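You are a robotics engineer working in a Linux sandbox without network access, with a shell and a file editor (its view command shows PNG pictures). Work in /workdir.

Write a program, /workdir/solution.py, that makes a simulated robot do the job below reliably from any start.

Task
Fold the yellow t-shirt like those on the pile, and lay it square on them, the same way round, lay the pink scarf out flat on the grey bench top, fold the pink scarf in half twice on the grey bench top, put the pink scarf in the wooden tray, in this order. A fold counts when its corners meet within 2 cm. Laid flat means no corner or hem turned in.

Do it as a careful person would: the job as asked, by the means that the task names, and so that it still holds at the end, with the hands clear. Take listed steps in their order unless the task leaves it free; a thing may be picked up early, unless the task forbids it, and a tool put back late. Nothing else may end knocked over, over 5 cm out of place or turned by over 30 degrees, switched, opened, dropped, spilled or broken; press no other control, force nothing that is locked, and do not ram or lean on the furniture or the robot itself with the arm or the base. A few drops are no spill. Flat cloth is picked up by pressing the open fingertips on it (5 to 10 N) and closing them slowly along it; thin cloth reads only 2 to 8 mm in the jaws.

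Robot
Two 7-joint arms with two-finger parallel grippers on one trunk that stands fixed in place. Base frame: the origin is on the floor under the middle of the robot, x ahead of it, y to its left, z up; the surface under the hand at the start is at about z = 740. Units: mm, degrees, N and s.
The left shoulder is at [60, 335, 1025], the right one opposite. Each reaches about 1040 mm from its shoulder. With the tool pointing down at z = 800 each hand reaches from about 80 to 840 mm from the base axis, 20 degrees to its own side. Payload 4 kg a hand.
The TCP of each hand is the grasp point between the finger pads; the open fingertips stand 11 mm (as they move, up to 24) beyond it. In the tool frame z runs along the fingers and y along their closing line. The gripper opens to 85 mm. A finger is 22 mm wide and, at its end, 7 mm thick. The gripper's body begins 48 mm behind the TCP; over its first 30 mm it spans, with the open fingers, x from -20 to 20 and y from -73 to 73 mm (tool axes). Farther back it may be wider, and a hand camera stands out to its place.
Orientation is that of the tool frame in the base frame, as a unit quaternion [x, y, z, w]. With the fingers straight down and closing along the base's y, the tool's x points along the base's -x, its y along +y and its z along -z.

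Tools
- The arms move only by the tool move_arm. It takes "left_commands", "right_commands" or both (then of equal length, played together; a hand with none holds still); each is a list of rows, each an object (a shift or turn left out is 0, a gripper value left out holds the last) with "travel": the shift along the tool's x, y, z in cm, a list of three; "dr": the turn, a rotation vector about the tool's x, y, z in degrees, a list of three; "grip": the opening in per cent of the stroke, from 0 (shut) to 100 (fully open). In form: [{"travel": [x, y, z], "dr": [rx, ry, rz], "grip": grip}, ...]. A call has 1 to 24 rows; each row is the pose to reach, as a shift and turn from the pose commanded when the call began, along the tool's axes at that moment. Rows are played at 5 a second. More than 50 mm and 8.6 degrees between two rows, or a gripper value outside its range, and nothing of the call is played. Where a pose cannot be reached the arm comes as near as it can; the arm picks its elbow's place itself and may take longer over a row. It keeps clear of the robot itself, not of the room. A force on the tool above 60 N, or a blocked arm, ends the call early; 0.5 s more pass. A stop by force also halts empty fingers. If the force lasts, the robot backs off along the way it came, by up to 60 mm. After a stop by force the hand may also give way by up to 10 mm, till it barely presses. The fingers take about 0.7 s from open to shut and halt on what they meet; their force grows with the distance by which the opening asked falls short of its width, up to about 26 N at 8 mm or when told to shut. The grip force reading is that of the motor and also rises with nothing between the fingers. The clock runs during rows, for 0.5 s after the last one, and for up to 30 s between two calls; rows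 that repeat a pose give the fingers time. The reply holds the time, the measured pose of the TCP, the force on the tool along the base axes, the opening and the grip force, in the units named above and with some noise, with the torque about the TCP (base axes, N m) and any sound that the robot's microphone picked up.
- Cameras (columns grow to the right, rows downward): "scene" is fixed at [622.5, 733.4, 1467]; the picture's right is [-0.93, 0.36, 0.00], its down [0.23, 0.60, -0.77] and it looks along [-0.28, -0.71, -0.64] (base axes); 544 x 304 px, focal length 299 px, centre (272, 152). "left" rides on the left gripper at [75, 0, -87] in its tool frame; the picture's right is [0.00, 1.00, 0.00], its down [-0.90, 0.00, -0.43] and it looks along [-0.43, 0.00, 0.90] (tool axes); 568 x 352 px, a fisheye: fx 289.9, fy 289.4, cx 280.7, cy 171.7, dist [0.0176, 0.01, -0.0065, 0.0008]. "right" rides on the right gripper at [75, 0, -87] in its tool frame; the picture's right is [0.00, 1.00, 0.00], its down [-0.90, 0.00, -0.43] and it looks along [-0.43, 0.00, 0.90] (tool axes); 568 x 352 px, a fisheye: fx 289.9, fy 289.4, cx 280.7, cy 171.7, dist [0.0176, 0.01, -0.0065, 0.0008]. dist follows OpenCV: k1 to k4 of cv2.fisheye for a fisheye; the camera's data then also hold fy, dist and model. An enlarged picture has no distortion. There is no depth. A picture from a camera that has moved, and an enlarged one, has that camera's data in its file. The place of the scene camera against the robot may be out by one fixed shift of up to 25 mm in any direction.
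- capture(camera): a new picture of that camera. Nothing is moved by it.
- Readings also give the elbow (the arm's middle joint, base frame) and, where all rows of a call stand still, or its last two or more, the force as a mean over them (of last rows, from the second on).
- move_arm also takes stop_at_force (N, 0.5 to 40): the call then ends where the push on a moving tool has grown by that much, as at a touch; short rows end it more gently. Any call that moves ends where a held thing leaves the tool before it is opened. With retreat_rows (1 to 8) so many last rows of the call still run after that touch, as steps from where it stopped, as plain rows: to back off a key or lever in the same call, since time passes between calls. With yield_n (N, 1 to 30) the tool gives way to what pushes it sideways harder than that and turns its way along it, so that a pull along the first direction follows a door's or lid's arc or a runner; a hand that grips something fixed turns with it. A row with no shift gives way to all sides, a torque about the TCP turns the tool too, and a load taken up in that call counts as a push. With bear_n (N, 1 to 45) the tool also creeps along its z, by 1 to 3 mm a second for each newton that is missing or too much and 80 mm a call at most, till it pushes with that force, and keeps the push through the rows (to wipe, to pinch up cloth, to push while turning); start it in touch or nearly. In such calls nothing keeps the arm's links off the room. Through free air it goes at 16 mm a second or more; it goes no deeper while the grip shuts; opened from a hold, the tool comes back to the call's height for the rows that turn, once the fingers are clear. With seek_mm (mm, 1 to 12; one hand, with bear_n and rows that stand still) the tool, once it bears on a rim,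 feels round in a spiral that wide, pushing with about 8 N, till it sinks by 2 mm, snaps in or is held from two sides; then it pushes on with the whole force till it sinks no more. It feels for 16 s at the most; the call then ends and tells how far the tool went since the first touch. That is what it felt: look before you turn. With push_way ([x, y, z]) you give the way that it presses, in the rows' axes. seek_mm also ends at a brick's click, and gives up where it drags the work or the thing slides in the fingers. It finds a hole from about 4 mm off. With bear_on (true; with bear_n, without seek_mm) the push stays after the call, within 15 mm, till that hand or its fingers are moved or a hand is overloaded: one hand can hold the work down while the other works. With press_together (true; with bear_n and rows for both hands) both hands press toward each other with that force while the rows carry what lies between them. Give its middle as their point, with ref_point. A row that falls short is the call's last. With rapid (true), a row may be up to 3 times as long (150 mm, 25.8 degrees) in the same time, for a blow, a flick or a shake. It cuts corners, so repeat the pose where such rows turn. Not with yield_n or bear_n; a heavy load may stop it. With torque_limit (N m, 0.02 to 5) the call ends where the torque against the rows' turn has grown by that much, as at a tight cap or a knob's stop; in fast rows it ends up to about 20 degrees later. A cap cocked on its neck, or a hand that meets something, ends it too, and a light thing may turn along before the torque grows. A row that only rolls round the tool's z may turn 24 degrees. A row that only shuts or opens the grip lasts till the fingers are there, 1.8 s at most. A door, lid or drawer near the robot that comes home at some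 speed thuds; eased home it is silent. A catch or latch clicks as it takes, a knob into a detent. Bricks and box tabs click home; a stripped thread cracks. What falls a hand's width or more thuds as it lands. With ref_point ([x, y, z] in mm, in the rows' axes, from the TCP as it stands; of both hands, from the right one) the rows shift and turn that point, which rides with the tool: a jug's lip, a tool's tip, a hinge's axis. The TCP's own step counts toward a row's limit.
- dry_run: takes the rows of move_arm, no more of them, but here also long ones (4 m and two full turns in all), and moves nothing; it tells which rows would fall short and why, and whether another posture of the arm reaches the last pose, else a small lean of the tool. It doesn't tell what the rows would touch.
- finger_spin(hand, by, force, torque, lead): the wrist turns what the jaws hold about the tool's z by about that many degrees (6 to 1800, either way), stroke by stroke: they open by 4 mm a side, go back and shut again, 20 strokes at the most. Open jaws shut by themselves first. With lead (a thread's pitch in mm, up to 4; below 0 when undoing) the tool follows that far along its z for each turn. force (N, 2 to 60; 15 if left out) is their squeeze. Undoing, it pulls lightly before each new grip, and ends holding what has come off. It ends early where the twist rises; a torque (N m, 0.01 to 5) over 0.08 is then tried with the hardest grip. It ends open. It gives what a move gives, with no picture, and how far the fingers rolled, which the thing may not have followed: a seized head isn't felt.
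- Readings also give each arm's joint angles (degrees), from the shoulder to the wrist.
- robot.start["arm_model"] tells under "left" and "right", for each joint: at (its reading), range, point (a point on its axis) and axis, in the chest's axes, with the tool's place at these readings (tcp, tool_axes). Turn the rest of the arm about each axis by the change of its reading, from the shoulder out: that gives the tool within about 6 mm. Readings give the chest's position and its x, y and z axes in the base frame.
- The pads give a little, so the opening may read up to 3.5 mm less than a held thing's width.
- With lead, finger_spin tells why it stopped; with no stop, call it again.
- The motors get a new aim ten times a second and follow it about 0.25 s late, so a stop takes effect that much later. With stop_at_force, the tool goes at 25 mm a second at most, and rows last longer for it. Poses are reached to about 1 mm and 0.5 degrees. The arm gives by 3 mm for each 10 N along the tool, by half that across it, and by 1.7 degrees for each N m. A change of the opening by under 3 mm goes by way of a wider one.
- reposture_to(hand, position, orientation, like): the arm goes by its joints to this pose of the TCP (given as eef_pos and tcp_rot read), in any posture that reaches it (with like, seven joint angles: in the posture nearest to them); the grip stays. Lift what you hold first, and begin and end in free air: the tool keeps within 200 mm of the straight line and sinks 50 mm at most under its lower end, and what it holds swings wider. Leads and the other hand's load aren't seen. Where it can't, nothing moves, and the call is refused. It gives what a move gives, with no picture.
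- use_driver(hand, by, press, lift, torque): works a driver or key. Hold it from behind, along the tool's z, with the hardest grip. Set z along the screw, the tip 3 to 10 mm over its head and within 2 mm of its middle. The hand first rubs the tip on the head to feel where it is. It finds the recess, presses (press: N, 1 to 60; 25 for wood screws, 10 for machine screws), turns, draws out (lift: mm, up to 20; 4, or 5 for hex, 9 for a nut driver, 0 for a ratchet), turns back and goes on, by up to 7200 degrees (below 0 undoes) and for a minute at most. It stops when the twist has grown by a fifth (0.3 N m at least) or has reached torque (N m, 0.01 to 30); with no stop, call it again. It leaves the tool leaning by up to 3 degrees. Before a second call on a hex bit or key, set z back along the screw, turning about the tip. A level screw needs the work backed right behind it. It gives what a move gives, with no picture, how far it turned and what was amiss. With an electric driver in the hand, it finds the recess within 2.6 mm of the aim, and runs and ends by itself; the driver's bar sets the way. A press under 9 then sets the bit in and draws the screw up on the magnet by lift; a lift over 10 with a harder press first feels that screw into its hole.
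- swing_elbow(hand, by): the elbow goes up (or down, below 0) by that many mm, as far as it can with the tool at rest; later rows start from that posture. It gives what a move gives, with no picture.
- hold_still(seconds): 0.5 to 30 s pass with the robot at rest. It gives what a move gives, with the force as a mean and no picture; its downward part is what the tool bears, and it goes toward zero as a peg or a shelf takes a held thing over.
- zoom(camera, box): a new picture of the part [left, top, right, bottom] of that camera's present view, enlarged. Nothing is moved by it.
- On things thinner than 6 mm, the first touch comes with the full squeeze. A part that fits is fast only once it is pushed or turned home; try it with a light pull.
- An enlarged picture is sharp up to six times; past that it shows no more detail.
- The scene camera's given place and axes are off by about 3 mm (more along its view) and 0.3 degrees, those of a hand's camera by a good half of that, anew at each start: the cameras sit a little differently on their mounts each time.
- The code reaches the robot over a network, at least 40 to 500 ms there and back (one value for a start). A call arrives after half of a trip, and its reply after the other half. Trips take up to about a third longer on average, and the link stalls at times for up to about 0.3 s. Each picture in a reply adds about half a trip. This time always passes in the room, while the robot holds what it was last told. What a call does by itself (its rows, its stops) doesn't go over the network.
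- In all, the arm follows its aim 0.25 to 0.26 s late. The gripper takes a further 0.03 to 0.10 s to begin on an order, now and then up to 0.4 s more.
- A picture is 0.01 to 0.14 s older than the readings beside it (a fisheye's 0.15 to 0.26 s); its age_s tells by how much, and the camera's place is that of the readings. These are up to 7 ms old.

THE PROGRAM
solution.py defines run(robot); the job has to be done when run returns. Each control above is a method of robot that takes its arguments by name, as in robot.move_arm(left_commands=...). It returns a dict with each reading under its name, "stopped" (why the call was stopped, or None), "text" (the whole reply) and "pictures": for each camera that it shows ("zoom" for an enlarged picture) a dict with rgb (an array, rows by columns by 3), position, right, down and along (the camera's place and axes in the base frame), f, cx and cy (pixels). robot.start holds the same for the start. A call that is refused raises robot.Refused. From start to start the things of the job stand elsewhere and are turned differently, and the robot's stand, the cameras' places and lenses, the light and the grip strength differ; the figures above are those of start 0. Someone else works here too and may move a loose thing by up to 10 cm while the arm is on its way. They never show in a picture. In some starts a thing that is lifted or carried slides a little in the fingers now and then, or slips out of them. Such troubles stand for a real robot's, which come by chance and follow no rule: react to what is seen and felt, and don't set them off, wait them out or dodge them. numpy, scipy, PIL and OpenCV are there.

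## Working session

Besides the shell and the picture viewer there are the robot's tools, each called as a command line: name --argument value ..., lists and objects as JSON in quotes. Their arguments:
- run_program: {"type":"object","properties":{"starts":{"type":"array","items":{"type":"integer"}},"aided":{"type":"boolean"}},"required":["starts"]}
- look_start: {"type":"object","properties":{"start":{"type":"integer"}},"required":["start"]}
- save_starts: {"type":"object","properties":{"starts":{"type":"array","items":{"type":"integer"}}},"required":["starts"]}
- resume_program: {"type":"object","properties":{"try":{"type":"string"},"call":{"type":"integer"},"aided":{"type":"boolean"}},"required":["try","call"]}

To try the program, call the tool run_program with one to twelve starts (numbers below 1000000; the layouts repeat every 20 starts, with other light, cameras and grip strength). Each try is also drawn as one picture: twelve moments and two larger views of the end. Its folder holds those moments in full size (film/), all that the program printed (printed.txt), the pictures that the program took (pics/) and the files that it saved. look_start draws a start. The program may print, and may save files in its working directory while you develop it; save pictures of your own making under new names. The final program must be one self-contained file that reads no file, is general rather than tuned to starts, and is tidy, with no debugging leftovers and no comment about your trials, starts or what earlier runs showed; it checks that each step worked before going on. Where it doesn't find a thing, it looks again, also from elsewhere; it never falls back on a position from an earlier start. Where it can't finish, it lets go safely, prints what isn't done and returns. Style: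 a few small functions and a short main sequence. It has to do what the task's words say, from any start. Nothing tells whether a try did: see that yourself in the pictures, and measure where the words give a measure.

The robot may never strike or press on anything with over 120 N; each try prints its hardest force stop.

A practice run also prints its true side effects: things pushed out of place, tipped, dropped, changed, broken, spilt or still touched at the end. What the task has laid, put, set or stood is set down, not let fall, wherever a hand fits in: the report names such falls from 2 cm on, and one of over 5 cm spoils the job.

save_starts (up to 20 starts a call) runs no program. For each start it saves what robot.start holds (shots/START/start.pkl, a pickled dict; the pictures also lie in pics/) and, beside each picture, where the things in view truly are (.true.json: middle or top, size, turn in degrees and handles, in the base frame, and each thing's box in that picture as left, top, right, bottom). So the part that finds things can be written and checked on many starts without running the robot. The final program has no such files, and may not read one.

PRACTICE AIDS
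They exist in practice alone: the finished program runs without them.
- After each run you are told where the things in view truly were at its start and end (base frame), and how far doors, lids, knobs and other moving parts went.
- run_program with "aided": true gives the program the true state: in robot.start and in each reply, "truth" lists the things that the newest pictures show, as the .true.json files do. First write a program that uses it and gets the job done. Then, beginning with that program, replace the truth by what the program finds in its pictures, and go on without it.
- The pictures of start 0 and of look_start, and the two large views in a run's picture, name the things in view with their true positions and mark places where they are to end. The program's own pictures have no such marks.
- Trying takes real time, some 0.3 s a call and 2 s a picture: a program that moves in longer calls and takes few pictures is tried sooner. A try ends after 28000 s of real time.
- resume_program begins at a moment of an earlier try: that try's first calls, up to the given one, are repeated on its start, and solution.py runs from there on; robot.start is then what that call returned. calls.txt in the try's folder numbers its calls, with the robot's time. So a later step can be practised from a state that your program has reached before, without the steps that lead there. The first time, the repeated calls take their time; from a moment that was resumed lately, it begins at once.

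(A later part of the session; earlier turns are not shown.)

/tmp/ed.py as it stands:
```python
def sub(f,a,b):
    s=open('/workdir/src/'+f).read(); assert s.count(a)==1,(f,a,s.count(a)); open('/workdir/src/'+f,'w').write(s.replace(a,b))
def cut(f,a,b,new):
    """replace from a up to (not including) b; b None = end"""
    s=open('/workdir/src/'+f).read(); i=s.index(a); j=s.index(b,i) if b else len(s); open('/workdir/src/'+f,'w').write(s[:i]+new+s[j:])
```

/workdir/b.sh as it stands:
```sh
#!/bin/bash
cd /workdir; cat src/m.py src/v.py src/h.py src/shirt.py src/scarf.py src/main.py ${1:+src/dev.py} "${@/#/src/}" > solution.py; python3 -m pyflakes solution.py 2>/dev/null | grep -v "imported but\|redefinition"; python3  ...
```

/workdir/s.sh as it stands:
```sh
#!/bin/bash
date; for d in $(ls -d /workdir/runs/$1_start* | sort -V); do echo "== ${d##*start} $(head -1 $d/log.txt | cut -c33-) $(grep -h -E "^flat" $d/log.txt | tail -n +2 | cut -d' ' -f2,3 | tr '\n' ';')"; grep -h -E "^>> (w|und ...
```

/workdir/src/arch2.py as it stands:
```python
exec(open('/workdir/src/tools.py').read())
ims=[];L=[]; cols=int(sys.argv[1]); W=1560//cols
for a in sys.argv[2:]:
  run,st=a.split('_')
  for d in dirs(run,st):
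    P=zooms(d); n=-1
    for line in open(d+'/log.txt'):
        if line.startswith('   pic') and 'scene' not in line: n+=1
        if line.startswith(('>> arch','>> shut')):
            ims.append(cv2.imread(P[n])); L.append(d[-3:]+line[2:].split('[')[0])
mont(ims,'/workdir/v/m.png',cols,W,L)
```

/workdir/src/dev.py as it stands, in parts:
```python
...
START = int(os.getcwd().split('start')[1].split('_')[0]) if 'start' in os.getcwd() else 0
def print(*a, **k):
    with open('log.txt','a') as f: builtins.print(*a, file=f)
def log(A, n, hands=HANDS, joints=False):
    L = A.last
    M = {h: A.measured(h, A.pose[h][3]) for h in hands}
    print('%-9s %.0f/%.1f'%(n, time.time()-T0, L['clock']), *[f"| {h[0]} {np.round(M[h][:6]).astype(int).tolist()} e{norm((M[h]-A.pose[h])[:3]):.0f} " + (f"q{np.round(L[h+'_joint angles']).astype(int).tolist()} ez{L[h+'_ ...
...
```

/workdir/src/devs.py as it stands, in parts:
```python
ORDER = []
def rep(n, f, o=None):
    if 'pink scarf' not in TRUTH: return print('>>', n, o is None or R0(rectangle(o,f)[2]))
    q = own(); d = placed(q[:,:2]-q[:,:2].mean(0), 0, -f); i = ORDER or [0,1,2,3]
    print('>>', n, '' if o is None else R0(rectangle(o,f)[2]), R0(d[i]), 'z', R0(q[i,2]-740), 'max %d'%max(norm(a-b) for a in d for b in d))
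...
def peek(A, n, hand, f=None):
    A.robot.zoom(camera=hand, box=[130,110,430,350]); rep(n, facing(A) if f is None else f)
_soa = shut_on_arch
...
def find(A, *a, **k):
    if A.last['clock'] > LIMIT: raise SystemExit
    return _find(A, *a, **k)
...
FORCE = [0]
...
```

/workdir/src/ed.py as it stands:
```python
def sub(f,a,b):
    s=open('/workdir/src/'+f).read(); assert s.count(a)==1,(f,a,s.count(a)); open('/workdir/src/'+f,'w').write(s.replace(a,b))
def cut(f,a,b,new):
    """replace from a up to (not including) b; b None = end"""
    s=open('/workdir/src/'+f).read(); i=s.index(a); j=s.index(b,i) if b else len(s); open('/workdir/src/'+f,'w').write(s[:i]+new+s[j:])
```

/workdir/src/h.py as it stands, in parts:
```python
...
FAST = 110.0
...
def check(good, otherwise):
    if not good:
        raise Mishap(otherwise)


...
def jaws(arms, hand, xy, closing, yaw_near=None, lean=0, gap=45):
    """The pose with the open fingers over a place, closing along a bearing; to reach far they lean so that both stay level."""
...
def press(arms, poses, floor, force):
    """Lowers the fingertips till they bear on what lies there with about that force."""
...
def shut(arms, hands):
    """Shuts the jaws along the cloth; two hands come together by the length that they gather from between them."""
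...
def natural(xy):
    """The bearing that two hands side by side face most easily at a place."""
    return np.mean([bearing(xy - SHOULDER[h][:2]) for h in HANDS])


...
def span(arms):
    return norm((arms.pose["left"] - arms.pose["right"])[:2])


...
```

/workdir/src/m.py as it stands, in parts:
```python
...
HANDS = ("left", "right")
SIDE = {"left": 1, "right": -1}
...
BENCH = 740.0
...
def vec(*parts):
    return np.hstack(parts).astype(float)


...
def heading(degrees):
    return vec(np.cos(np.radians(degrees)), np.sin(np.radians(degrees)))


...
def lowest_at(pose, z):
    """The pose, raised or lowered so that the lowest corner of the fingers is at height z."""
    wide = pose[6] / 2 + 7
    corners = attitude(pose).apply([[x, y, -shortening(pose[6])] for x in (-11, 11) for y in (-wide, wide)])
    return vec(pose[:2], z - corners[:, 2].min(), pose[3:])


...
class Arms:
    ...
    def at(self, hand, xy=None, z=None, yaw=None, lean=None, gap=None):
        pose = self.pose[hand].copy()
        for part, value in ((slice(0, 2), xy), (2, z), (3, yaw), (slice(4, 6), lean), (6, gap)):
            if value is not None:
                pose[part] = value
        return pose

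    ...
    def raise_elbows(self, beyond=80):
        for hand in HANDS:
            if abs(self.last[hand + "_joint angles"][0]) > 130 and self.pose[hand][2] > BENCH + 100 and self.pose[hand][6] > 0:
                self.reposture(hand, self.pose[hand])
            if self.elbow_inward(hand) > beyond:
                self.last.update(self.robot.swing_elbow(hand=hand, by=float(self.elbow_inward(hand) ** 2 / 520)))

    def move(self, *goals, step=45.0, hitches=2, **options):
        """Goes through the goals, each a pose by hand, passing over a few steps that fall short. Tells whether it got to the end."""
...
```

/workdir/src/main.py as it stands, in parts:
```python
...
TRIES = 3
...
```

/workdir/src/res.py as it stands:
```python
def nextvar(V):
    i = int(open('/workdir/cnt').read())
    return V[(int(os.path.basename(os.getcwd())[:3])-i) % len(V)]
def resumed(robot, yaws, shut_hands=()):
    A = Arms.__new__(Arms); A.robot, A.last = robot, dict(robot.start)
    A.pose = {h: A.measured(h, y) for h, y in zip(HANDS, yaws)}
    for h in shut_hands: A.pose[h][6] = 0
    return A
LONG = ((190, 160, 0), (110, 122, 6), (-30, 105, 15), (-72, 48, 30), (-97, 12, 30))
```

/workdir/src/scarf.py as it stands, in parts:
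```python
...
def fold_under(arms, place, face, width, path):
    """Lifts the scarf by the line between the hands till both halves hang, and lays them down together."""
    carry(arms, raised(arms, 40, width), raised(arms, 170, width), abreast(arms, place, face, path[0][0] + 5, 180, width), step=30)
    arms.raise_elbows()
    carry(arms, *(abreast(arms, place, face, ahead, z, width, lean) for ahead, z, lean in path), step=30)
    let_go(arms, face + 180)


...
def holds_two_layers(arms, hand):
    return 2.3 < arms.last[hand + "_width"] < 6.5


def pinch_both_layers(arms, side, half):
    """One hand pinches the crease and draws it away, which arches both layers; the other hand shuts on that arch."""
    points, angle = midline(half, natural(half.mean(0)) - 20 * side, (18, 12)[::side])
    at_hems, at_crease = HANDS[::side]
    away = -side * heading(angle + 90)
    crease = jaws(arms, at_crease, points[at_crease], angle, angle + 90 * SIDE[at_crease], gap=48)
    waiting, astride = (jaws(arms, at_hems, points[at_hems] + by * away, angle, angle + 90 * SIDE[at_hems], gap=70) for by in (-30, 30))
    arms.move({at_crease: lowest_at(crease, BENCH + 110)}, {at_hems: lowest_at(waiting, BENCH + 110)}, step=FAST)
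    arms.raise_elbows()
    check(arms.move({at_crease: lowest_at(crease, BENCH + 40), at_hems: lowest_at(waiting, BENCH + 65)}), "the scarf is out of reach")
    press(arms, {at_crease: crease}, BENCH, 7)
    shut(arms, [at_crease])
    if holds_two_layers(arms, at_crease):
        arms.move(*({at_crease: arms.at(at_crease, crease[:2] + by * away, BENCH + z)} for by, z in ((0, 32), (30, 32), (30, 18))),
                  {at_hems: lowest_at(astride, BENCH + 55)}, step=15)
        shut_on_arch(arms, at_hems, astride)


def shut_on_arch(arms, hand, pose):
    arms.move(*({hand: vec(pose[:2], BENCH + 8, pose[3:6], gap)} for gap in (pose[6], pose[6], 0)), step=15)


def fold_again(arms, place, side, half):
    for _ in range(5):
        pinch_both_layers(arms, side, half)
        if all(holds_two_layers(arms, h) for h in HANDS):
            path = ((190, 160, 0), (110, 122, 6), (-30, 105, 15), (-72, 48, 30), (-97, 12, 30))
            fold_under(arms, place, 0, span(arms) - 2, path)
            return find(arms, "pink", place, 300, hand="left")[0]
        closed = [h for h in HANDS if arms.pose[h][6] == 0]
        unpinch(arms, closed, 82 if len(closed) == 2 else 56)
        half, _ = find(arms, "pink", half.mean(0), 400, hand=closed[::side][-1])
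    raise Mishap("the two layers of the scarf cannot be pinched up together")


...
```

View /workdir/v/m.png

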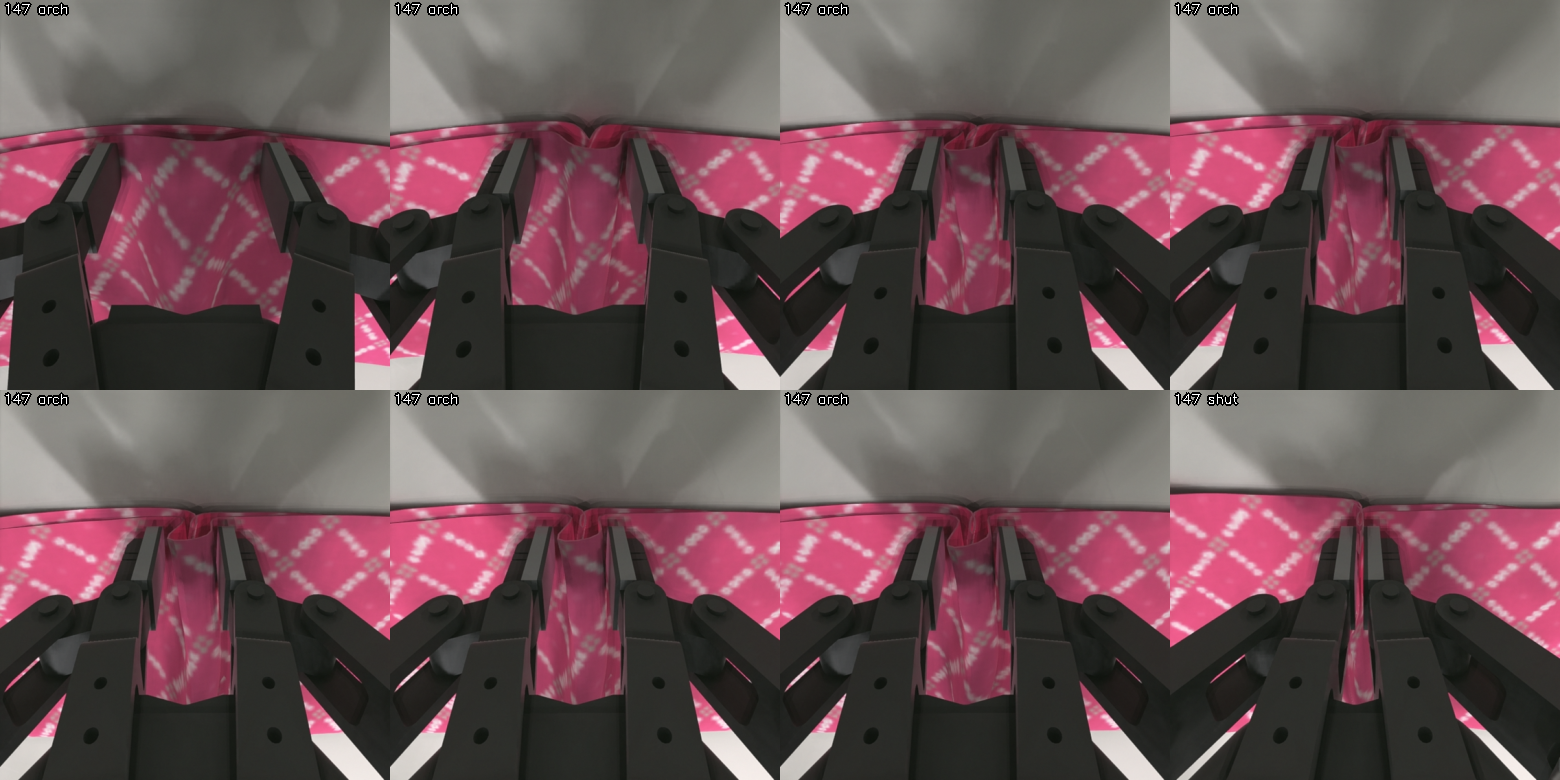

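```bash
cd /workdir && echo 54 > cnt && cat > src/e37.py <<'E'
def _run(robot):
    ORDER[:] = [2,3,0,1]
    shift = nextvar([0,4]); print('>> shift', shift)
    A = resumed(robot, (59,-121), ['right']); H,C='left','right'
    away = -heading(A.pose[H][3]); hem = A.pose[H][:2]+31*away+shift*heading(-31); cr = A.pose[C][:2].copy()
    def hp(by,z,gap): return lowest_at(A.at(H, hem+by*away, lean=0, gap=gap), BENCH+z)
    def cp(by,z): return A.at(C, cr+by*away, BENCH+z)
    A.move({H: hp(0,55,52), C: cp(0,32)}, {H: hp(0,10,52)}, {H: hp(0,4,52)}, {H: hp(0,4,52)}, {H: hp(0,4,43)}, {H: hp(0,4,34)}, step=15); peek(A,'arch',H)
    A.move({H: hp(0,10,34)}, {H: hp(15,10,30), C: cp(15,32)}, {H: hp(30,10,26), C: cp(30,32)}, {C: cp(30,18)}, step=15); peek(A,'arch',H)
    _soa(A, H, A.pose[H]); log(A,'work_jaws_shut'); peek(A,'shut',H)
    fold_under(A, vec(575,-120), 0, span(A)-2, LONG)
    o = find(A,'pink',vec(575,-120),300,hand='left')[0]; rep('fold2', 0, o)
E
./b.sh devs.py res.py e37.py
```

```text
(no output)
```

resume_program --try "041_start147" --call 43 --aided true

```text
start 147: the program ran to its end; ended at 118 s after 11 calls; force stops 0; side effects: none; picture: runs/054_start147/film.png
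truly, at the start (base frame, mm): yellow t-shirt middle [622.0, -576.0, 774.0], its own corners (two of the hem, then the upper outer ends) [[559.0, -574.0, 742.0], [615.0, -574.0, 741.0], [656.0, -672.0, 741.0], [568.0, -494.0, 741.0]], the middle of its top edge [706.0, -592.0, 745.0], 20% lying open; pink scarf middle [643.0, 284.0, 757.0], its own corners [[676.0, 250.0, 741.0], [706.0, 364.0, 741.0], [545.0, 371.0, 741.0], [535.0, 169.0, 741.0]], 37% lying open; grey bench top top [598.0, -160.0, 740.0], turned 90.0 degrees; wooden tray top [363.0, 240.0, 746.0], turned -90.0 degrees; wooden tray middle [363.0, 240.0, 754.0], turned -90.0 degrees; folded teal t-shirt middle [374.0, -578.0, 771.0], turned -79.0 degrees; folded green t-shirt middle [385.0, -566.0, 750.0], turned -82.0 degrees
truly, at the end (base frame, mm): yellow t-shirt middle [622.0, -576.0, 774.0], its own corners (two of the hem, then the upper outer ends) [[559.0, -574.0, 742.0], [615.0, -574.0, 741.0], [656.0, -672.0, 741.0], [568.0, -494.0, 741.0]], the middle of its top edge [706.0, -592.0, 745.0], 20% lying open; pink scarf middle [544.0, -114.0, 743.0], its own corners [[651.0, -55.0, 741.0], [615.0, -28.0, 742.0], [602.0, -30.0, 741.0], [610.0, -25.0, 741.0]], 28% lying open; grey bench top top [598.0, -160.0, 740.0], turned 90.0 degrees; wooden tray top [363.0, 240.0, 746.0], turned -90.0 degrees; folded teal t-shirt middle [374.0, -578.0, 771.0], turned -79.0 degrees; folded green t-shirt middle [385.0, -566.0, 750.0], turned -82.0 degrees
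```

resume_program --try "041_start147" --call 43 --aided true

```text
start 147: the program ran to its end; ended at 118 s after 11 calls; force stops 0; side effects: none; picture: runs/055_start147/film.png
truly, at the start (base frame, mm): yellow t-shirt middle [622.0, -576.0, 774.0], its own corners (two of the hem, then the upper outer ends) [[559.0, -574.0, 742.0], [615.0, -574.0, 741.0], [656.0, -672.0, 741.0], [568.0, -494.0, 741.0]], the middle of its top edge [706.0, -592.0, 745.0], 20% lying open; pink scarf middle [643.0, 284.0, 757.0], its own corners [[676.0, 250.0, 741.0], [706.0, 364.0, 741.0], [545.0, 371.0, 741.0], [535.0, 169.0, 741.0]], 37% lying open; grey bench top top [598.0, -160.0, 740.0], turned 90.0 degrees; wooden tray top [363.0, 240.0, 746.0], turned -90.0 degrees; wooden tray middle [363.0, 240.0, 754.0], turned -90.0 degrees; folded teal t-shirt middle [374.0, -578.0, 771.0], turned -79.0 degrees; folded green t-shirt middle [385.0, -566.0, 750.0], turned -82.0 degrees
truly, at the end (base frame, mm): yellow t-shirt middle [622.0, -576.0, 774.0], its own corners (two of the hem, then the upper outer ends) [[559.0, -574.0, 742.0], [615.0, -574.0, 741.0], [656.0, -672.0, 741.0], [568.0, -494.0, 741.0]], the middle of its top edge [706.0, -592.0, 745.0], 20% lying open; pink scarf middle [538.0, -108.0, 743.0], its own corners [[616.0, -19.0, 741.0], [608.0, -19.0, 745.0], [601.0, -30.0, 741.0], [607.0, -24.0, 741.0]], 26% lying open; grey bench top top [598.0, -160.0, 740.0], turned 90.0 degrees; wooden tray top [363.0, 240.0, 746.0], turned -90.0 degrees; folded teal t-shirt middle [374.0, -578.0, 771.0], turned -79.0 degrees; folded green t-shirt middle [385.0, -566.0, 750.0], turned -82.0 degrees
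```

```bash
cd /workdir; grep -h -E "^(>>|work|   !)" runs/05[45]_start147/log.txt | cut -c1-170; python3 src/arch2.py 3 054_147 055_147; python3 -c "
import cv2;im=cv2.imread('v/m.png');import numpy as np
cv2.imwrite('v/m.png',np.vstack([im[100:380],im[620:900]]))"
```

```text
>> shift 0
>> arch  [[-157,-3],[-154,10],[159,-7],[152,0]] z [5,9,1,1] max 316
>> arch  [[-150,-4],[-147,9],[153,-5],[145,0]] z [5,9,1,1] max 303
work_jaws_shut 47/104.0 | l [551, -98, 747, 59, 0, 0] e2 F[0, 0, 0] w2.8 el66 q-85 | r [481, -218, 760, -121, 0, 0] e2 F[-1, 1, 0] w3.0 el45 q-121
>> shut  [[-138,0],[-135,9],[145,-9],[128,0]] z [5,9,1,1] max 282
>> fold2 [200,177] [[-18,4],[-10,10],[32,-20],[-4,6]] z [1,1,1,2] max 55
>> shift 4
>> arch  [[-158,-10],[-150,8],[157,-2],[152,3]] z [5,9,1,1] max 315
>> arch  [[-146,-12],[-136,5],[144,2],[138,5]] z [5,9,1,1] max 290
work_jaws_shut 52/104.4 | l [554, -100, 748, 59, 0, 0] e2 F[1, 0, 3] w3.3 el66 q-86 | r [481, -218, 761, -121, 0, 0] e3 F[0, -1, 0] w3.0 el44 q-121
>> shut  [[-132,-7],[-128,2],[134,1],[125,5]] z [5,9,1,1] max 266
>> fold2 [176,170] [[-7,-7],[-1,-1],[8,4],[0,4]] z [1,1,1,5] max 18
```

View /workdir/v/m.png

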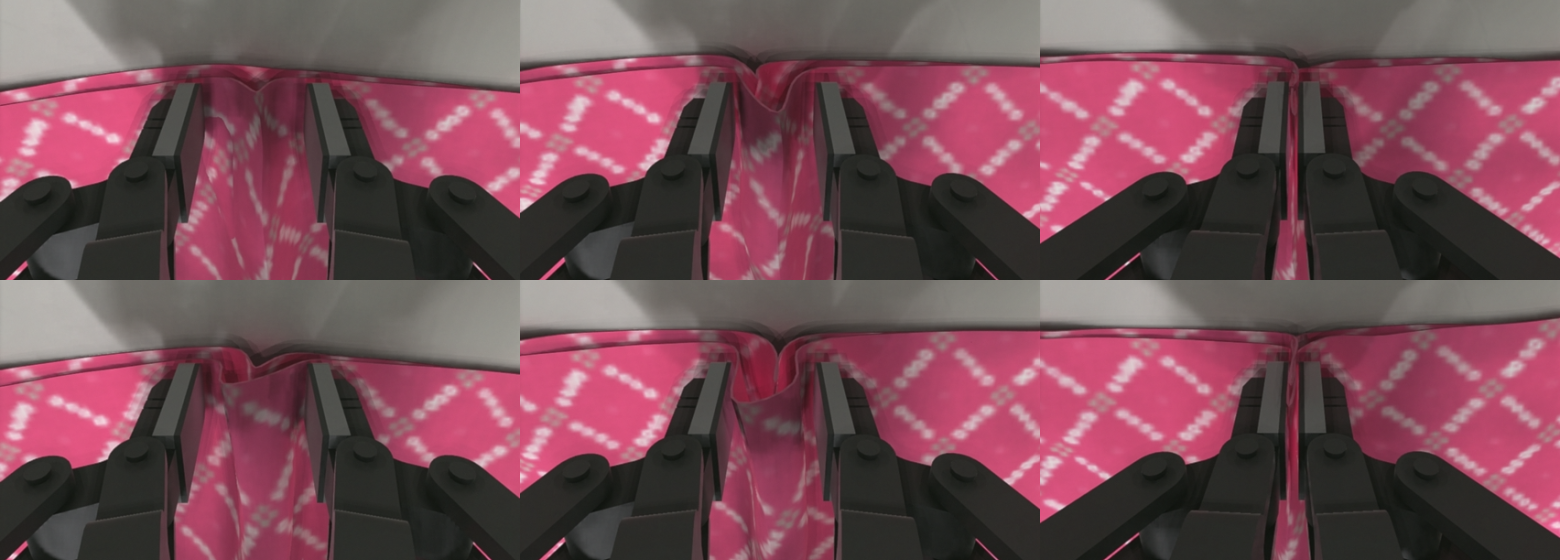

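```bash
cd /workdir
python3 - <<'E'
exec(open('src/ed.py').read())
cut('scarf.py','def pinch_both_layers(','def fold_again(','''def pinch_both_layers(arms, side, half):
    """One hand pinches the crease; the other shuts on the pleat that rises at the hems as the crease is drawn away."""
    points, angle = midline(half, natural(half.mean(0)) - 20 * side, (19, 12)[::side])
    at_hems, at_crease = HANDS[::side]
    away = -side * heading(angle + 90)
    crease = jaws(arms, at_crease, points[at_crease], angle, angle + 90 * SIDE[at_crease], gap=48)
    waiting, astride = (jaws(arms, at_hems, points[at_hems] + by * away, angle, angle + 90 * SIDE[at_hems], gap=52) for by in (-30, 0))
    arms.move({at_crease: lowest_at(crease, BENCH + 110)}, {at_hems: lowest_at(waiting, BENCH + 110)}, step=FAST)
    arms.raise_elbows()
    check(arms.move({at_crease: lowest_at(crease, BENCH + 40), at_hems: lowest_at(waiting, BENCH + 65)}), "the scarf is out of reach")
    press(arms, {at_crease: crease}, BENCH, 7)
    shut(arms, [at_crease])
    if holds_two_layers(arms, at_crease):
        raise_pleat(arms, side, astride, away)
        shut_on_arch(arms, at_hems, arms.pose[at_hems])


def raise_pleat(arms, side, astride, away):
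    """The open fingers start the pleat in the middle of the hems and keep it upright while it grows."""
    at_hems, at_crease = HANDS[::side]
    path = ((0, 55, 52), (0, 10, 52), (0, 4, 52), (0, 4, 52), (0, 4, 43), (0, 4, 34), (0, 4, 34), (0, 4, 34), (0, 10, 34), (15, 10, 30), (30, 10, 26))
    goals = [{at_hems: lowest_at(vec(astride[:2] + by * away, astride[2:6], gap), BENCH + z),
              at_crease: arms.at(at_crease, arms.pose[at_crease][:2] + by * away, BENCH + 32)} for by, z, gap in path]
    arms.move(*goals, {at_crease: lowest_at(goals[-1][at_crease], BENCH + 18)}, step=15)


def shut_on_arch(arms, hand, pose):
    arms.move(*({hand: vec(pose[:2], BENCH + 8, pose[3:6], gap)} for gap in (pose[6], pose[6], 0)), step=15)


''')
E
cat > src/e38.py <<'E'
K = START % 12
def shirt_to_pile(*a): pass
def scarf_to_tray(*a): pass
SHIFT, INSET = (-4,0,4)[K%3], (12,7)[K%2]
VARIANT = dict(shift=SHIFT, inset=INSET); TRIES = 1
if SHIFT == 0: FORCE[0] = 1
_mid = midline
def midline(o, near, insets):
    if 12 not in insets: return _mid(o, near, insets)
    i = insets.index(12); P, a = _mid(o, near, [INSET if v == 12 else v for v in insets]); P[HANDS[1-i]] += SHIFT*heading(a)
    return P, a
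E
./b.sh devs.py e38.py
```

```text
(no output)
```

run_program --starts '[240,241,242,243,244,245,246,247,248,249,250,251]' --aided true

```text
start 240: the program ran to its end; ended at 194 s after 90 calls; force stops 0; side effects: none; picture: runs/056_start240/film.png
truly, at the start (base frame, mm): yellow t-shirt middle [622.0, -576.0, 774.0], its own corners (two of the hem, then the upper outer ends) [[559.0, -574.0, 742.0], [615.0, -574.0, 741.0], [656.0, -672.0, 741.0], [568.0, -494.0, 741.0]], the middle of its top edge [706.0, -592.0, 745.0], 20% lying open; pink scarf middle [643.0, 284.0, 757.0], its own corners [[676.0, 250.0, 741.0], [706.0, 364.0, 741.0], [545.0, 371.0, 741.0], [535.0, 169.0, 741.0]], 37% lying open; grey bench top top [598.0, -160.0, 740.0], turned 90.0 degrees; wooden tray top [363.0, 240.0, 746.0], turned -90.0 degrees; wooden tray middle [363.0, 240.0, 754.0], turned -90.0 degrees
truly, at the end (base frame, mm): yellow t-shirt middle [622.0, -576.0, 774.0], its own corners (two of the hem, then the upper outer ends) [[559.0, -574.0, 742.0], [615.0, -574.0, 741.0], [656.0, -672.0, 741.0], [568.0, -494.0, 741.0]], the middle of its top edge [706.0, -592.0, 745.0], 20% lying open; pink scarf middle [536.0, -104.0, 743.0], its own corners [[603.0, -23.0, 741.0], [611.0, -23.0, 742.0], [609.0, -20.0, 742.0], [610.0, -22.0, 743.0]], 26% lying open; grey bench top top [598.0, -160.0, 740.0], turned 90.0 degrees; wooden tray top [363.0, 240.0, 746.0], turned -90.0 degrees; folded teal t-shirt middle [360.0, -612.0, 771.0], turned -81.0 degrees; folded green t-shirt middle [371.0, -600.0, 750.0], turned -83.0 degrees

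start 241: the program ran to its end; ended at 155 s after 67 calls; force stops 0; side effects: none; picture: runs/056_start241/film.png
truly, at the start (base frame, mm): yellow t-shirt middle [622.0, -576.0, 774.0], its own corners (two of the hem, then the upper outer ends) [[559.0, -574.0, 742.0], [615.0, -574.0, 741.0], [656.0, -672.0, 741.0], [568.0, -494.0, 741.0]], the middle of its top edge [706.0, -592.0, 745.0], 20% lying open; pink scarf middle [643.0, 284.0, 757.0], its own corners [[676.0, 250.0, 741.0], [706.0, 364.0, 741.0], [545.0, 371.0, 741.0], [535.0, 169.0, 741.0]], 37% lying open; grey bench top top [598.0, -160.0, 740.0], turned 90.0 degrees; wooden tray top [363.0, 240.0, 746.0], turned -90.0 degrees; wooden tray middle [363.0, 240.0, 754.0], turned -90.0 degrees
truly, at the end (base frame, mm): yellow t-shirt middle [622.0, -576.0, 774.0], its own corners (two of the hem, then the upper outer ends) [[559.0, -574.0, 742.0], [615.0, -574.0, 741.0], [656.0, -672.0, 741.0], [568.0, -494.0, 741.0]], the middle of its top edge [706.0, -592.0, 745.0], 20% lying open; pink scarf middle [533.0, -105.0, 745.0], its own corners [[608.0, -25.0, 741.0], [606.0, -21.0, 759.0], [585.0, -25.0, 741.0], [610.0, -27.0, 740.0]], 27% lying open; grey bench top top [598.0, -160.0, 740.0], turned 90.0 degrees; wooden tray top [363.0, 240.0, 746.0], turned -90.0 degrees; folded teal t-shirt middle [363.0, -580.0, 771.0], turned -93.0 degrees; folded green t-shirt middle [373.0, -580.0, 750.0], turned -95.0 degrees

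start 242: the program ran to its end; ended at 175 s after 72 calls; force stops 0; side effects: none; picture: runs/056_start242/film.png
truly, at the start (base frame, mm): yellow t-shirt middle [615.0, -684.0, 774.0], its own corners (two of the hem, then the upper outer ends) [[677.0, -685.0, 742.0], [622.0, -685.0, 741.0], [580.0, -587.0, 741.0], [669.0, -765.0, 741.0]], the middle of its top edge [530.0, -668.0, 745.0], 20% lying open; pink scarf middle [643.0, 184.0, 757.0], its own corners [[676.0, 150.0, 741.0], [706.0, 264.0, 741.0], [545.0, 271.0, 741.0], [535.0, 69.0, 741.0]], 37% lying open; grey bench top top [598.0, -260.0, 740.0], turned 90.0 degrees; wooden tray top [364.0, 122.0, 746.0], turned -90.0 degrees; wooden tray middle [364.0, 122.0, 754.0], turned -90.0 degrees
truly, at the end (base frame, mm): yellow t-shirt middle [615.0, -684.0, 774.0], its own corners (two of the hem, then the upper outer ends) [[677.0, -685.0, 742.0], [622.0, -685.0, 741.0], [580.0, -587.0, 741.0], [669.0, -765.0, 741.0]], the middle of its top edge [530.0, -668.0, 745.0], 20% lying open; pink scarf middle [537.0, -219.0, 743.0], its own corners [[605.0, -133.0, 742.0], [607.0, -131.0, 744.0], [608.0, -133.0, 746.0], [599.0, -133.0, 741.0]], 26% lying open; grey bench top top [598.0, -260.0, 740.0], turned 90.0 degrees; wooden tray top [364.0, 122.0, 746.0], turned -90.0 degrees; folded teal t-shirt middle [362.0, -697.0, 771.0], turned -87.0 degrees; folded green t-shirt middle [373.0, -692.0, 750.0], turned -90.0 degrees

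start 243: the program ran to its end; ended at 179 s after 75 calls; force stops 0; side effects: none; picture: runs/056_start243/film.png
truly, at the start (base frame, mm): yellow t-shirt middle [622.0, -576.0, 774.0], its own corners (two of the hem, then the upper outer ends) [[559.0, -574.0, 742.0], [615.0, -574.0, 741.0], [656.0, -672.0, 741.0], [568.0, -494.0, 741.0]], the middle of its top edge [706.0, -592.0, 745.0], 20% lying open; pink scarf middle [643.0, 284.0, 757.0], its own corners [[676.0, 250.0, 741.0], [706.0, 364.0, 741.0], [545.0, 371.0, 741.0], [535.0, 169.0, 741.0]], 37% lying open; grey bench top top [598.0, -160.0, 740.0], turned 90.0 degrees; wooden tray top [363.0, 240.0, 746.0], turned -90.0 degrees; wooden tray middle [363.0, 240.0, 754.0], turned -90.0 degrees
truly, at the end (base frame, mm): yellow t-shirt middle [622.0, -576.0, 774.0], its own corners (two of the hem, then the upper outer ends) [[559.0, -574.0, 742.0], [615.0, -574.0, 741.0], [656.0, -672.0, 741.0], [568.0, -494.0, 741.0]], the middle of its top edge [706.0, -592.0, 745.0], 20% lying open; pink scarf middle [540.0, -99.0, 743.0], its own corners [[613.0, -16.0, 743.0], [615.0, -15.0, 744.0], [617.0, -18.0, 748.0], [602.0, -17.0, 741.0]], 26% lying open; grey bench top top [598.0, -160.0, 740.0], turned 90.0 degrees; wooden tray top [363.0, 240.0, 746.0], turned -90.0 degrees; folded teal t-shirt middle [367.0, -615.0, 771.0], turned -92.0 degrees; folded green t-shirt middle [377.0, -614.0, 750.0], turned -94.0 degrees

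start 244: the program ran to its end; ended at 195 s after 84 calls; force stops 0; side effects: none; picture: runs/056_start244/film.png
truly, at the start (base frame, mm): yellow t-shirt middle [621.0, -576.0, 774.0], its own corners (two of the hem, then the upper outer ends) [[559.0, -574.0, 742.0], [615.0, -575.0, 741.0], [656.0, -672.0, 741.0], [567.0, -494.0, 741.0]], the middle of its top edge [706.0, -592.0, 745.0], 20% lying open; pink scarf middle [643.0, 284.0, 757.0], its own corners [[676.0, 250.0, 741.0], [706.0, 363.0, 741.0], [545.0, 371.0, 741.0], [535.0, 169.0, 741.0]], 37% lying open; grey bench top top [598.0, -160.0, 740.0], turned 90.0 degrees; wooden tray top [363.0, 240.0, 746.0], turned -90.0 degrees; wooden tray middle [363.0, 240.0, 754.0], turned -90.0 degrees
truly, at the end (base frame, mm): yellow t-shirt middle [621.0, -576.0, 774.0], its own corners (two of the hem, then the upper outer ends) [[559.0, -574.0, 742.0], [615.0, -575.0, 741.0], [656.0, -672.0, 741.0], [567.0, -494.0, 741.0]], the middle of its top edge [706.0, -592.0, 745.0], 20% lying open; pink scarf middle [538.0, -104.0, 743.0], its own corners [[609.0, -21.0, 742.0], [611.0, -16.0, 743.0], [608.0, -19.0, 748.0], [587.0, -37.0, 740.0]], 26% lying open; grey bench top top [598.0, -160.0, 740.0], turned 90.0 degrees; wooden tray top [363.0, 240.0, 746.0], turned -90.0 degrees; folded teal t-shirt middle [358.0, -588.0, 771.0], turned -97.0 degrees; folded green t-shirt middle [368.0, -591.0, 750.0], turned -100.0 degrees

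start 245: the program ran to its end; ended at 174 s after 73 calls; force stops 0; side effects: none; picture: runs/056_start245/film.png
truly, at the start (base frame, mm): yellow t-shirt middle [622.0, -576.0, 774.0], its own corners (two of the hem, then the upper outer ends) [[559.0, -574.0, 742.0], [615.0, -574.0, 741.0], [656.0, -672.0, 741.0], [568.0, -494.0, 741.0]], the middle of its top edge [706.0, -592.0, 745.0], 20% lying open; pink scarf middle [643.0, 284.0, 757.0], its own corners [[676.0, 250.0, 741.0], [706.0, 364.0, 741.0], [545.0, 371.0, 741.0], [535.0, 169.0, 741.0]], 37% lying open; grey bench top top [598.0, -160.0, 740.0], turned 90.0 degrees; wooden tray top [363.0, 240.0, 746.0], turned -90.0 degrees; wooden tray middle [363.0, 240.0, 754.0], turned -90.0 degrees
truly, at the end (base frame, mm): yellow t-shirt middle [622.0, -576.0, 774.0], its own corners (two of the hem, then the upper outer ends) [[559.0, -574.0, 742.0], [615.0, -574.0, 741.0], [656.0, -672.0, 741.0], [568.0, -494.0, 741.0]], the middle of its top edge [706.0, -592.0, 745.0], 20% lying open; pink scarf middle [541.0, -104.0, 743.0], its own corners [[613.0, -22.0, 744.0], [615.0, -20.0, 745.0], [615.0, -20.0, 746.0], [608.0, -23.0, 741.0]], 26% lying open; grey bench top top [598.0, -160.0, 740.0], turned 90.0 degrees; wooden tray top [363.0, 240.0, 746.0], turned -90.0 degrees; folded teal t-shirt middle [369.0, -613.0, 771.0], turned -105.0 degrees; folded green t-shirt middle [379.0, -612.0, 750.0], turned -108.0 degrees

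start 246: the program ran to its end; ended at 164 s after 78 calls; force stops 0; side effects: none; picture: runs/056_start246/film.png
truly, at the start (base frame, mm): yellow t-shirt middle [622.0, -576.0, 774.0], its own corners (two of the hem, then the upper outer ends) [[559.0, -574.0, 742.0], [615.0, -574.0, 741.0], [656.0, -672.0, 741.0], [568.0, -494.0, 741.0]], the middle of its top edge [706.0, -592.0, 745.0], 20% lying open; pink scarf middle [643.0, 284.0, 757.0], its own corners [[676.0, 250.0, 741.0], [706.0, 364.0, 741.0], [545.0, 371.0, 741.0], [535.0, 169.0, 741.0]], 37% lying open; grey bench top top [598.0, -160.0, 740.0], turned 90.0 degrees; wooden tray top [363.0, 240.0, 746.0], turned -90.0 degrees; wooden tray middle [363.0, 240.0, 754.0], turned -90.0 degrees; folded teal t-shirt middle [365.0, -583.0, 771.0], turned -79.0 degrees; folded green t-shirt middle [376.0, -571.0, 750.0], turned -81.0 degrees
truly, at the end (base frame, mm): yellow t-shirt middle [622.0, -576.0, 774.0], its own corners (two of the hem, then the upper outer ends) [[559.0, -574.0, 742.0], [615.0, -574.0, 741.0], [656.0, -672.0, 741.0], [568.0, -494.0, 741.0]], the middle of its top edge [706.0, -592.0, 745.0], 20% lying open; pink scarf middle [539.0, -101.0, 743.0], its own corners [[611.0, -16.0, 743.0], [612.0, -15.0, 744.0], [611.0, -16.0, 754.0], [602.0, -15.0, 741.0]], 26% lying open; grey bench top top [598.0, -160.0, 740.0], turned 90.0 degrees; wooden tray top [363.0, 240.0, 746.0], turned -90.0 degrees; folded teal t-shirt middle [365.0, -583.0, 771.0], turned -79.0 degrees; folded green t-shirt middle [376.0, -571.0, 750.0], turned -81.0 degrees

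start 247: the program ran to its end; ended at 198 s after 84 calls; force stops 0; side effects: none; picture: runs/056_start247/film.png
truly, at the start (base frame, mm): yellow t-shirt middle [622.0, -576.0, 774.0], its own corners (two of the hem, then the upper outer ends) [[559.0, -574.0, 742.0], [615.0, -574.0, 741.0], [656.0, -672.0, 741.0], [568.0, -494.0, 741.0]], the middle of its top edge [706.0, -592.0, 745.0], 20% lying open; pink scarf middle [643.0, 284.0, 757.0], its own corners [[676.0, 250.0, 741.0], [706.0, 364.0, 741.0], [545.0, 371.0, 741.0], [535.0, 169.0, 741.0]], 37% lying open; grey bench top top [598.0, -160.0, 740.0], turned 90.0 degrees; wooden tray top [363.0, 240.0, 746.0], turned -90.0 degrees; wooden tray middle [363.0, 240.0, 754.0], turned -90.0 degrees
truly, at the end (base frame, mm): yellow t-shirt middle [622.0, -576.0, 774.0], its own corners (two of the hem, then the upper outer ends) [[559.0, -574.0, 742.0], [615.0, -574.0, 741.0], [656.0, -672.0, 741.0], [568.0, -494.0, 741.0]], the middle of its top edge [706.0, -592.0, 745.0], 20% lying open; pink scarf middle [547.0, -107.0, 743.0], its own corners [[628.0, -30.0, 743.0], [629.0, -30.0, 744.0], [627.0, -29.0, 744.0], [618.0, -28.0, 741.0]], 25% lying open; grey bench top top [598.0, -160.0, 740.0], turned 90.0 degrees; wooden tray top [363.0, 240.0, 746.0], turned -90.0 degrees; folded teal t-shirt middle [374.0, -578.0, 771.0], turned -79.0 degrees; folded green t-shirt middle [385.0, -566.0, 750.0], turned -82.0 degrees

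start 248: the program ran to its end; ended at 145 s after 61 calls; force stops 0; side effects: none; picture: runs/056_start248/film.png
truly, at the start (base frame, mm): yellow t-shirt middle [615.0, -284.0, 774.0], its own corners (two of the hem, then the upper outer ends) [[677.0, -285.0, 742.0], [622.0, -285.0, 741.0], [580.0, -187.0, 741.0], [669.0, -365.0, 741.0]], the middle of its top edge [530.0, -268.0, 745.0], 20% lying open; pink scarf middle [643.0, 584.0, 757.0], its own corners [[675.0, 550.0, 741.0], [705.0, 664.0, 741.0], [545.0, 671.0, 741.0], [534.0, 469.0, 741.0]], 37% lying open; grey bench top top [598.0, 140.0, 740.0], turned 90.0 degrees; wooden tray top [361.0, 516.0, 746.0], turned -89.0 degrees; wooden tray middle [361.0, 516.0, 754.0], turned -89.0 degrees; folded teal t-shirt middle [368.0, -264.0, 771.0], turned -101.0 degrees; folded green t-shirt middle [377.0, -266.0, 750.0], turned -103.0 degrees
truly, at the end (base frame, mm): yellow t-shirt middle [615.0, -284.0, 774.0], its own corners (two of the hem, then the upper outer ends) [[677.0, -285.0, 742.0], [622.0, -285.0, 741.0], [580.0, -187.0, 741.0], [669.0, -365.0, 741.0]], the middle of its top edge [530.0, -268.0, 745.0], 20% lying open; pink scarf middle [537.0, 48.0, 743.0], its own corners [[608.0, -38.0, 754.0], [611.0, -39.0, 743.0], [608.0, -35.0, 742.0], [599.0, -37.0, 741.0]], 26% lying open; grey bench top top [598.0, 140.0, 740.0], turned 90.0 degrees; wooden tray top [361.0, 516.0, 746.0], turned -89.0 degrees; folded teal t-shirt middle [368.0, -264.0, 771.0], turned -101.0 degrees; folded green t-shirt middle [377.0, -266.0, 750.0], turned -103.0 degrees

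start 249: the program ran to its end; ended at 285 s after 122 calls; force stops 0; side effects: none; picture: runs/056_start249/film.png
truly, at the start (base frame, mm): yellow t-shirt middle [622.0, -576.0, 774.0], its own corners (two of the hem, then the upper outer ends) [[559.0, -574.0, 742.0], [615.0, -574.0, 741.0], [656.0, -672.0, 741.0], [568.0, -494.0, 741.0]], the middle of its top edge [706.0, -592.0, 745.0], 20% lying open; pink scarf middle [643.0, 284.0, 757.0], its own corners [[676.0, 250.0, 741.0], [706.0, 364.0, 741.0], [545.0, 371.0, 741.0], [535.0, 169.0, 741.0]], 37% lying open; grey bench top top [598.0, -160.0, 740.0], turned 90.0 degrees; wooden tray top [363.0, 240.0, 746.0], turned -90.0 degrees; wooden tray middle [363.0, 240.0, 754.0], turned -90.0 degrees; folded teal t-shirt middle [379.0, -557.0, 771.0], turned -92.0 degrees; folded green t-shirt middle [389.0, -556.0, 750.0], turned -95.0 degrees
truly, at the end (base frame, mm): yellow t-shirt middle [622.0, -576.0, 774.0], its own corners (two of the hem, then the upper outer ends) [[559.0, -574.0, 742.0], [615.0, -574.0, 741.0], [656.0, -672.0, 741.0], [568.0, -494.0, 741.0]], the middle of its top edge [706.0, -592.0, 745.0], 20% lying open; pink scarf middle [537.0, -101.0, 743.0], its own corners [[613.0, -20.0, 741.0], [614.0, -20.0, 742.0], [612.0, -19.0, 750.0], [601.0, -19.0, 741.0]], 26% lying open; grey bench top top [598.0, -160.0, 740.0], turned 90.0 degrees; wooden tray top [363.0, 240.0, 746.0], turned -90.0 degrees; folded teal t-shirt middle [379.0, -557.0, 771.0], turned -92.0 degrees; folded green t-shirt middle [389.0, -556.0, 750.0], turned -95.0 degrees

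start 250: the program ran to its end; ended at 294 s after 139 calls; force stops 0; side effects: none; picture: runs/056_start250/film.png
truly, at the start (base frame, mm): yellow t-shirt middle [622.0, -576.0, 774.0], its own corners (two of the hem, then the upper outer ends) [[559.0, -574.0, 742.0], [615.0, -574.0, 741.0], [656.0, -672.0, 741.0], [568.0, -494.0, 741.0]], the middle of its top edge [706.0, -592.0, 745.0], 20% lying open; pink scarf middle [643.0, 284.0, 757.0], its own corners [[676.0, 250.0, 741.0], [706.0, 364.0, 741.0], [545.0, 371.0, 741.0], [535.0, 169.0, 741.0]], 37% lying open; grey bench top top [598.0, -160.0, 740.0], turned 90.0 degrees; wooden tray top [363.0, 240.0, 746.0], turned -90.0 degrees; wooden tray middle [363.0, 240.0, 754.0], turned -90.0 degrees
truly, at the end (base frame, mm): yellow t-shirt middle [622.0, -576.0, 774.0], its own corners (two of the hem, then the upper outer ends) [[559.0, -574.0, 742.0], [615.0, -574.0, 741.0], [656.0, -672.0, 741.0], [568.0, -494.0, 741.0]], the middle of its top edge [706.0, -592.0, 745.0], 20% lying open; pink scarf middle [540.0, -102.0, 743.0], its own corners [[614.0, -18.0, 742.0], [612.0, -21.0, 741.0], [609.0, -21.0, 741.0], [613.0, -19.0, 754.0]], 26% lying open; grey bench top top [598.0, -160.0, 740.0], turned 90.0 degrees; wooden tray top [363.0, 240.0, 746.0], turned -90.0 degrees; folded teal t-shirt middle [349.0, -574.0, 771.0], turned -94.0 degrees; folded green t-shirt middle [359.0, -575.0, 750.0], turned -97.0 degrees

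start 251: the program ran to its end; ended at 194 s after 81 calls; force stops 0; side effects: none; picture: runs/056_start251/film.png
truly, at the start (base frame, mm): yellow t-shirt middle [622.0, -576.0, 774.0], its own corners (two of the hem, then the upper outer ends) [[559.0, -574.0, 742.0], [615.0, -574.0, 741.0], [656.0, -672.0, 741.0], [568.0, -494.0, 741.0]], the middle of its top edge [706.0, -592.0, 745.0], 20% lying open; pink scarf middle [643.0, 284.0, 757.0], its own corners [[676.0, 250.0, 741.0], [706.0, 364.0, 741.0], [545.0, 371.0, 741.0], [535.0, 169.0, 741.0]], 37% lying open; grey bench top top [598.0, -160.0, 740.0], turned 90.0 degrees; wooden tray top [363.0, 240.0, 746.0], turned -90.0 degrees; wooden tray middle [363.0, 240.0, 754.0], turned -90.0 degrees
truly, at the end (base frame, mm): yellow t-shirt middle [622.0, -576.0, 774.0], its own corners (two of the hem, then the upper outer ends) [[559.0, -574.0, 742.0], [615.0, -574.0, 741.0], [656.0, -672.0, 741.0], [568.0, -494.0, 741.0]], the middle of its top edge [706.0, -592.0, 745.0], 20% lying open; pink scarf middle [541.0, -102.0, 743.0], its own corners [[614.0, -18.0, 741.0], [616.0, -17.0, 743.0], [614.0, -18.0, 751.0], [607.0, -18.0, 741.0]], 26% lying open; grey bench top top [598.0, -160.0, 740.0], turned 90.0 degrees; wooden tray top [363.0, 240.0, 746.0], turned -90.0 degrees; folded teal t-shirt middle [365.0, -619.0, 771.0], turned -79.0 degrees; folded green t-shirt middle [376.0, -607.0, 750.0], turned -82.0 degrees
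```

```bash
cd /workdir && ./s.sh 056 "arch|again|fold2" | cut -c1-150; python3 src/w6.py 056; python3 src/arch2.py 6 056_all
```

```text
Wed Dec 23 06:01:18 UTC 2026
== 240  {'shift': -4, 'inset': 12} 0.67 [9,11,52,9];0.85 [24,5,3,13];0.95 [2,2,8,8];
r3.1 l3.2 r3.1 
>> fold1 [171,339] [[1,166],[1,165],[-1,-165],[-1,-166]] z [6,1,4,5] max 332
>> square [173,173] [[-5,-1],[3,-1],[1,2],[2,0]] z [1,2,2,3] max 8
== 241  {'shift': 0, 'inset': 7} 0.95 [10,7,3,6];
r3.2 l51.8 undo r2.8 l2.7 r2.9 
>> fold1 [170,340] [[-3,166],[0,167],[0,-167],[3,-166]] z [5,1,1,1] max 333
>> square [179,174] [[-17,0],[8,-2],[6,0],[4,4]] z [1,0,1,19] max 25
== 242  {'shift': 4, 'inset': 12} 0.83 [4,4,54,4];0.96 [5,3,1,5];
r4.7 l4.0 r4.2 
>> fold1 [171,339] [[1,166],[-2,167],[3,-166],[-2,-167]] z [2,1,1,1] max 334
>> square [171,172] [[-6,0],[0,0],[2,2],[3,0]] z [1,2,4,6] max 9
== 243  {'shift': -4, 'inset': 7} 0.72 [7,6,50,6];0.95 [4,3,1,8];
r3.4 l3.3 r3.4 
>> fold1 [171,346] [[6,165],[2,168],[-3,-167],[-5,-167]] z [6,1,1,4] max 335
>> square [172,171] [[-10,0],[1,0],[3,2],[5,-2]] z [1,3,4,8] max 15
== 244  {'shift': 0, 'inset': 12} 0.84 [8,2,48,3];0.96 [2,2,1,5];
r3.6 l52.4 undo r4.8 l3.4 r4.8 
>> fold1 [172,341] [[2,167],[-2,166],[2,-168],[-1,-165]] z [1,1,1,5] max 334
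>> square [175,172] [[-17,-14],[5,2],[7,7],[4,4]] z [0,2,3,8] max 31
== 245  {'shift': 4, 'inset': 7} 0.72 [6,9,50,5];0.96 [8,1,1,2];
r3.5 l4.0 r3.5 
>> fold1 [171,340] [[2,165],[0,169],[0,-166],[-2,-167]] z [2,1,1,2] max 336
>> square [171,171] [[-5,-2],[0,-1],[2,1],[2,1]] z [1,4,5,6] max 7
== 246  {'shift': -4, 'inset': 12} 0.69 [8,10,53,5];0.97 [3,2,6,1];
r3.9 l3.9 r3.9 
>> fold1 [171,339] [[0,166],[-3,169],[1,-166],[3,-169]] z [1,1,1,3] max 338
>> square [173,172] [[-7,0],[2,0],[3,0],[2,0]] z [1,3,4,14] max 10
== 247  {'shift': 0, 'inset': 7} 0.67 [10,9,53,7];0.95 [8,2,3,4];
r3.9 l52.1 undo r3.8 l3.2 r3.0 
>> fold1 [170,337] [[4,165],[-1,169],[-3,-167],[0,-167]] z [1,1,1,2] max 335
>> square [171,173] [[-8,1],[2,-1],[4,-1],[2,0]] z [1,3,4,4] max 11
== 248  {'shift': 4, 'inset': 12} 0.96 [5,6,1,3];
l4.2 l4.2 r3.4 
>> fold1 [171,342] [[3,-164],[-1,-167],[-1,165],[-1,167]] z [2,1,2,6] max 334
>> square [174,173] [[-8,0],[2,2],[4,-2],[2,-1]] z [1,2,3,14] max 12
== 249  {'shift': -4, 'inset': 7} 0.69 [29,5,48,9];0.71 [43,4,5,10];0.94 [6,4,6,7];
r3.2 l11.1 undo r2.3 l52.1 undo r3.1 l10.1 undo r2.9 l3.1 r2.9 
>> fold1 [169,338] [[0,163],[-3,170],[2,-166],[1,-167]] z [2,1,1,7] max 336
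>> square [172,171] [[-9,0],[3,0],[4,0],[2,0]] z [1,1,2,10] max 13
== 250  {'shift': 0, 'inset': 12} 0.65 [10,11,59,6];0.88 [33,3,6,6];0.91 [3,5,8,29];0.62 [18,3,66,50];0.74 [12,9,16,6];0.91 [8,10,2,5];
r3.0 l52.1 undo r4.0 l3.3 r4.0 
>> fold1 [169,338] [[3,167],[2,163],[-2,-167],[-3,-163]] z [1,1,1,11] max 334
>> square [173,171] [[-3,-1],[0,-1],[2,2],[1,1]] z [1,1,2,14] max 5
== 251  {'shift': 4, 'inset': 7} 0.82 [10,3,52,5];0.97 [4,2,3,1];
r2.2 l51.8 undo r3.1 l3.2 r3.1 
>> fold1 [172,341] [[2,166],[-3,168],[0,-165],[1,-169]] z [3,1,1,2] max 336
>> square [172,169] [[-6,0],[1,0],[3,1],[1,0]] z [1,1,3,11] max 9
056_245 3012 eTop  -0.0 eBot   2.8 | C  -3.3  -0.6 | short   49   50 | pair   -4    2 was   -4    1 => 12 [-6  3  1  2]
056_251 3012 eTop   1.6 eBot   3.1 | C  -2.0   1.6 | short   45   41 | pair   -3   -0 was   -3    4 => 12 [-6  1  4  2]
056_240 0123 eTop  -3.0 eBot  -1.1 | C   3.4   3.9 | short   61   60 | pair   -2    2 was    1    1 => 13 [-8  4  0  3]
056_242 3012 eTop  -3.4 eBot  -1.8 | C  -2.9  -1.8 | short   54   53 | pair   -2    1 was   -1    1 => 13 [-7  1  1  4]
056_250 2103 eTop  -1.5 eBot  -4.1 | C   0.4  -3.0 | short   42   40 | pair    1   -5 was    2   -5 => 13 [-8  4  1  3]
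056_248 3210 eTop   1.7 eBot   3.3 | C  -0.6   1.9 | short   61   61 | pair   -2    1 was   -3    2 => 14 [-6  2  3  0]
056_246 3012 eTop  -4.6 eBot  -1.4 | C  -0.2   2.9 | short   58   56 | pair   -4    3 was   -3    3 => 15 [-8  3  4  1]
056_247 3012 eTop  -3.3 eBot  -1.4 | C  -3.3  -2.2 | short   28   28 | pair   -4   -0 was   -3   -1 => 18 [-11   6   4   1]
056_243 3012 eTop  -7.1 eBot  -6.1 | C  -0.2   1.8 | short   43   43 | pair   -3   -1 was   -4    0 => 21 [-12  -1   4   8]
056_249 3012 eTop  -5.9 eBot  -1.4 | C  -3.9   0.4 | short   45   45 | pair  -10   -1 was  -10   -1 => 22 [-15   6   6   2]
056_244 3012 eTop   1.1 eBot  -0.2 | C   3.6   2.7 | short   60   59 | pair   -1   -3 was   -1   -2 => 31 [-1  2 -1  0]
056_241 2301 eTop   1.2 eBot   1.0 | C  -3.3  -3.9 | short   49   45 | pair   -4   -4 was   -1   -2 => 37 [-13   6  13  -4]
```

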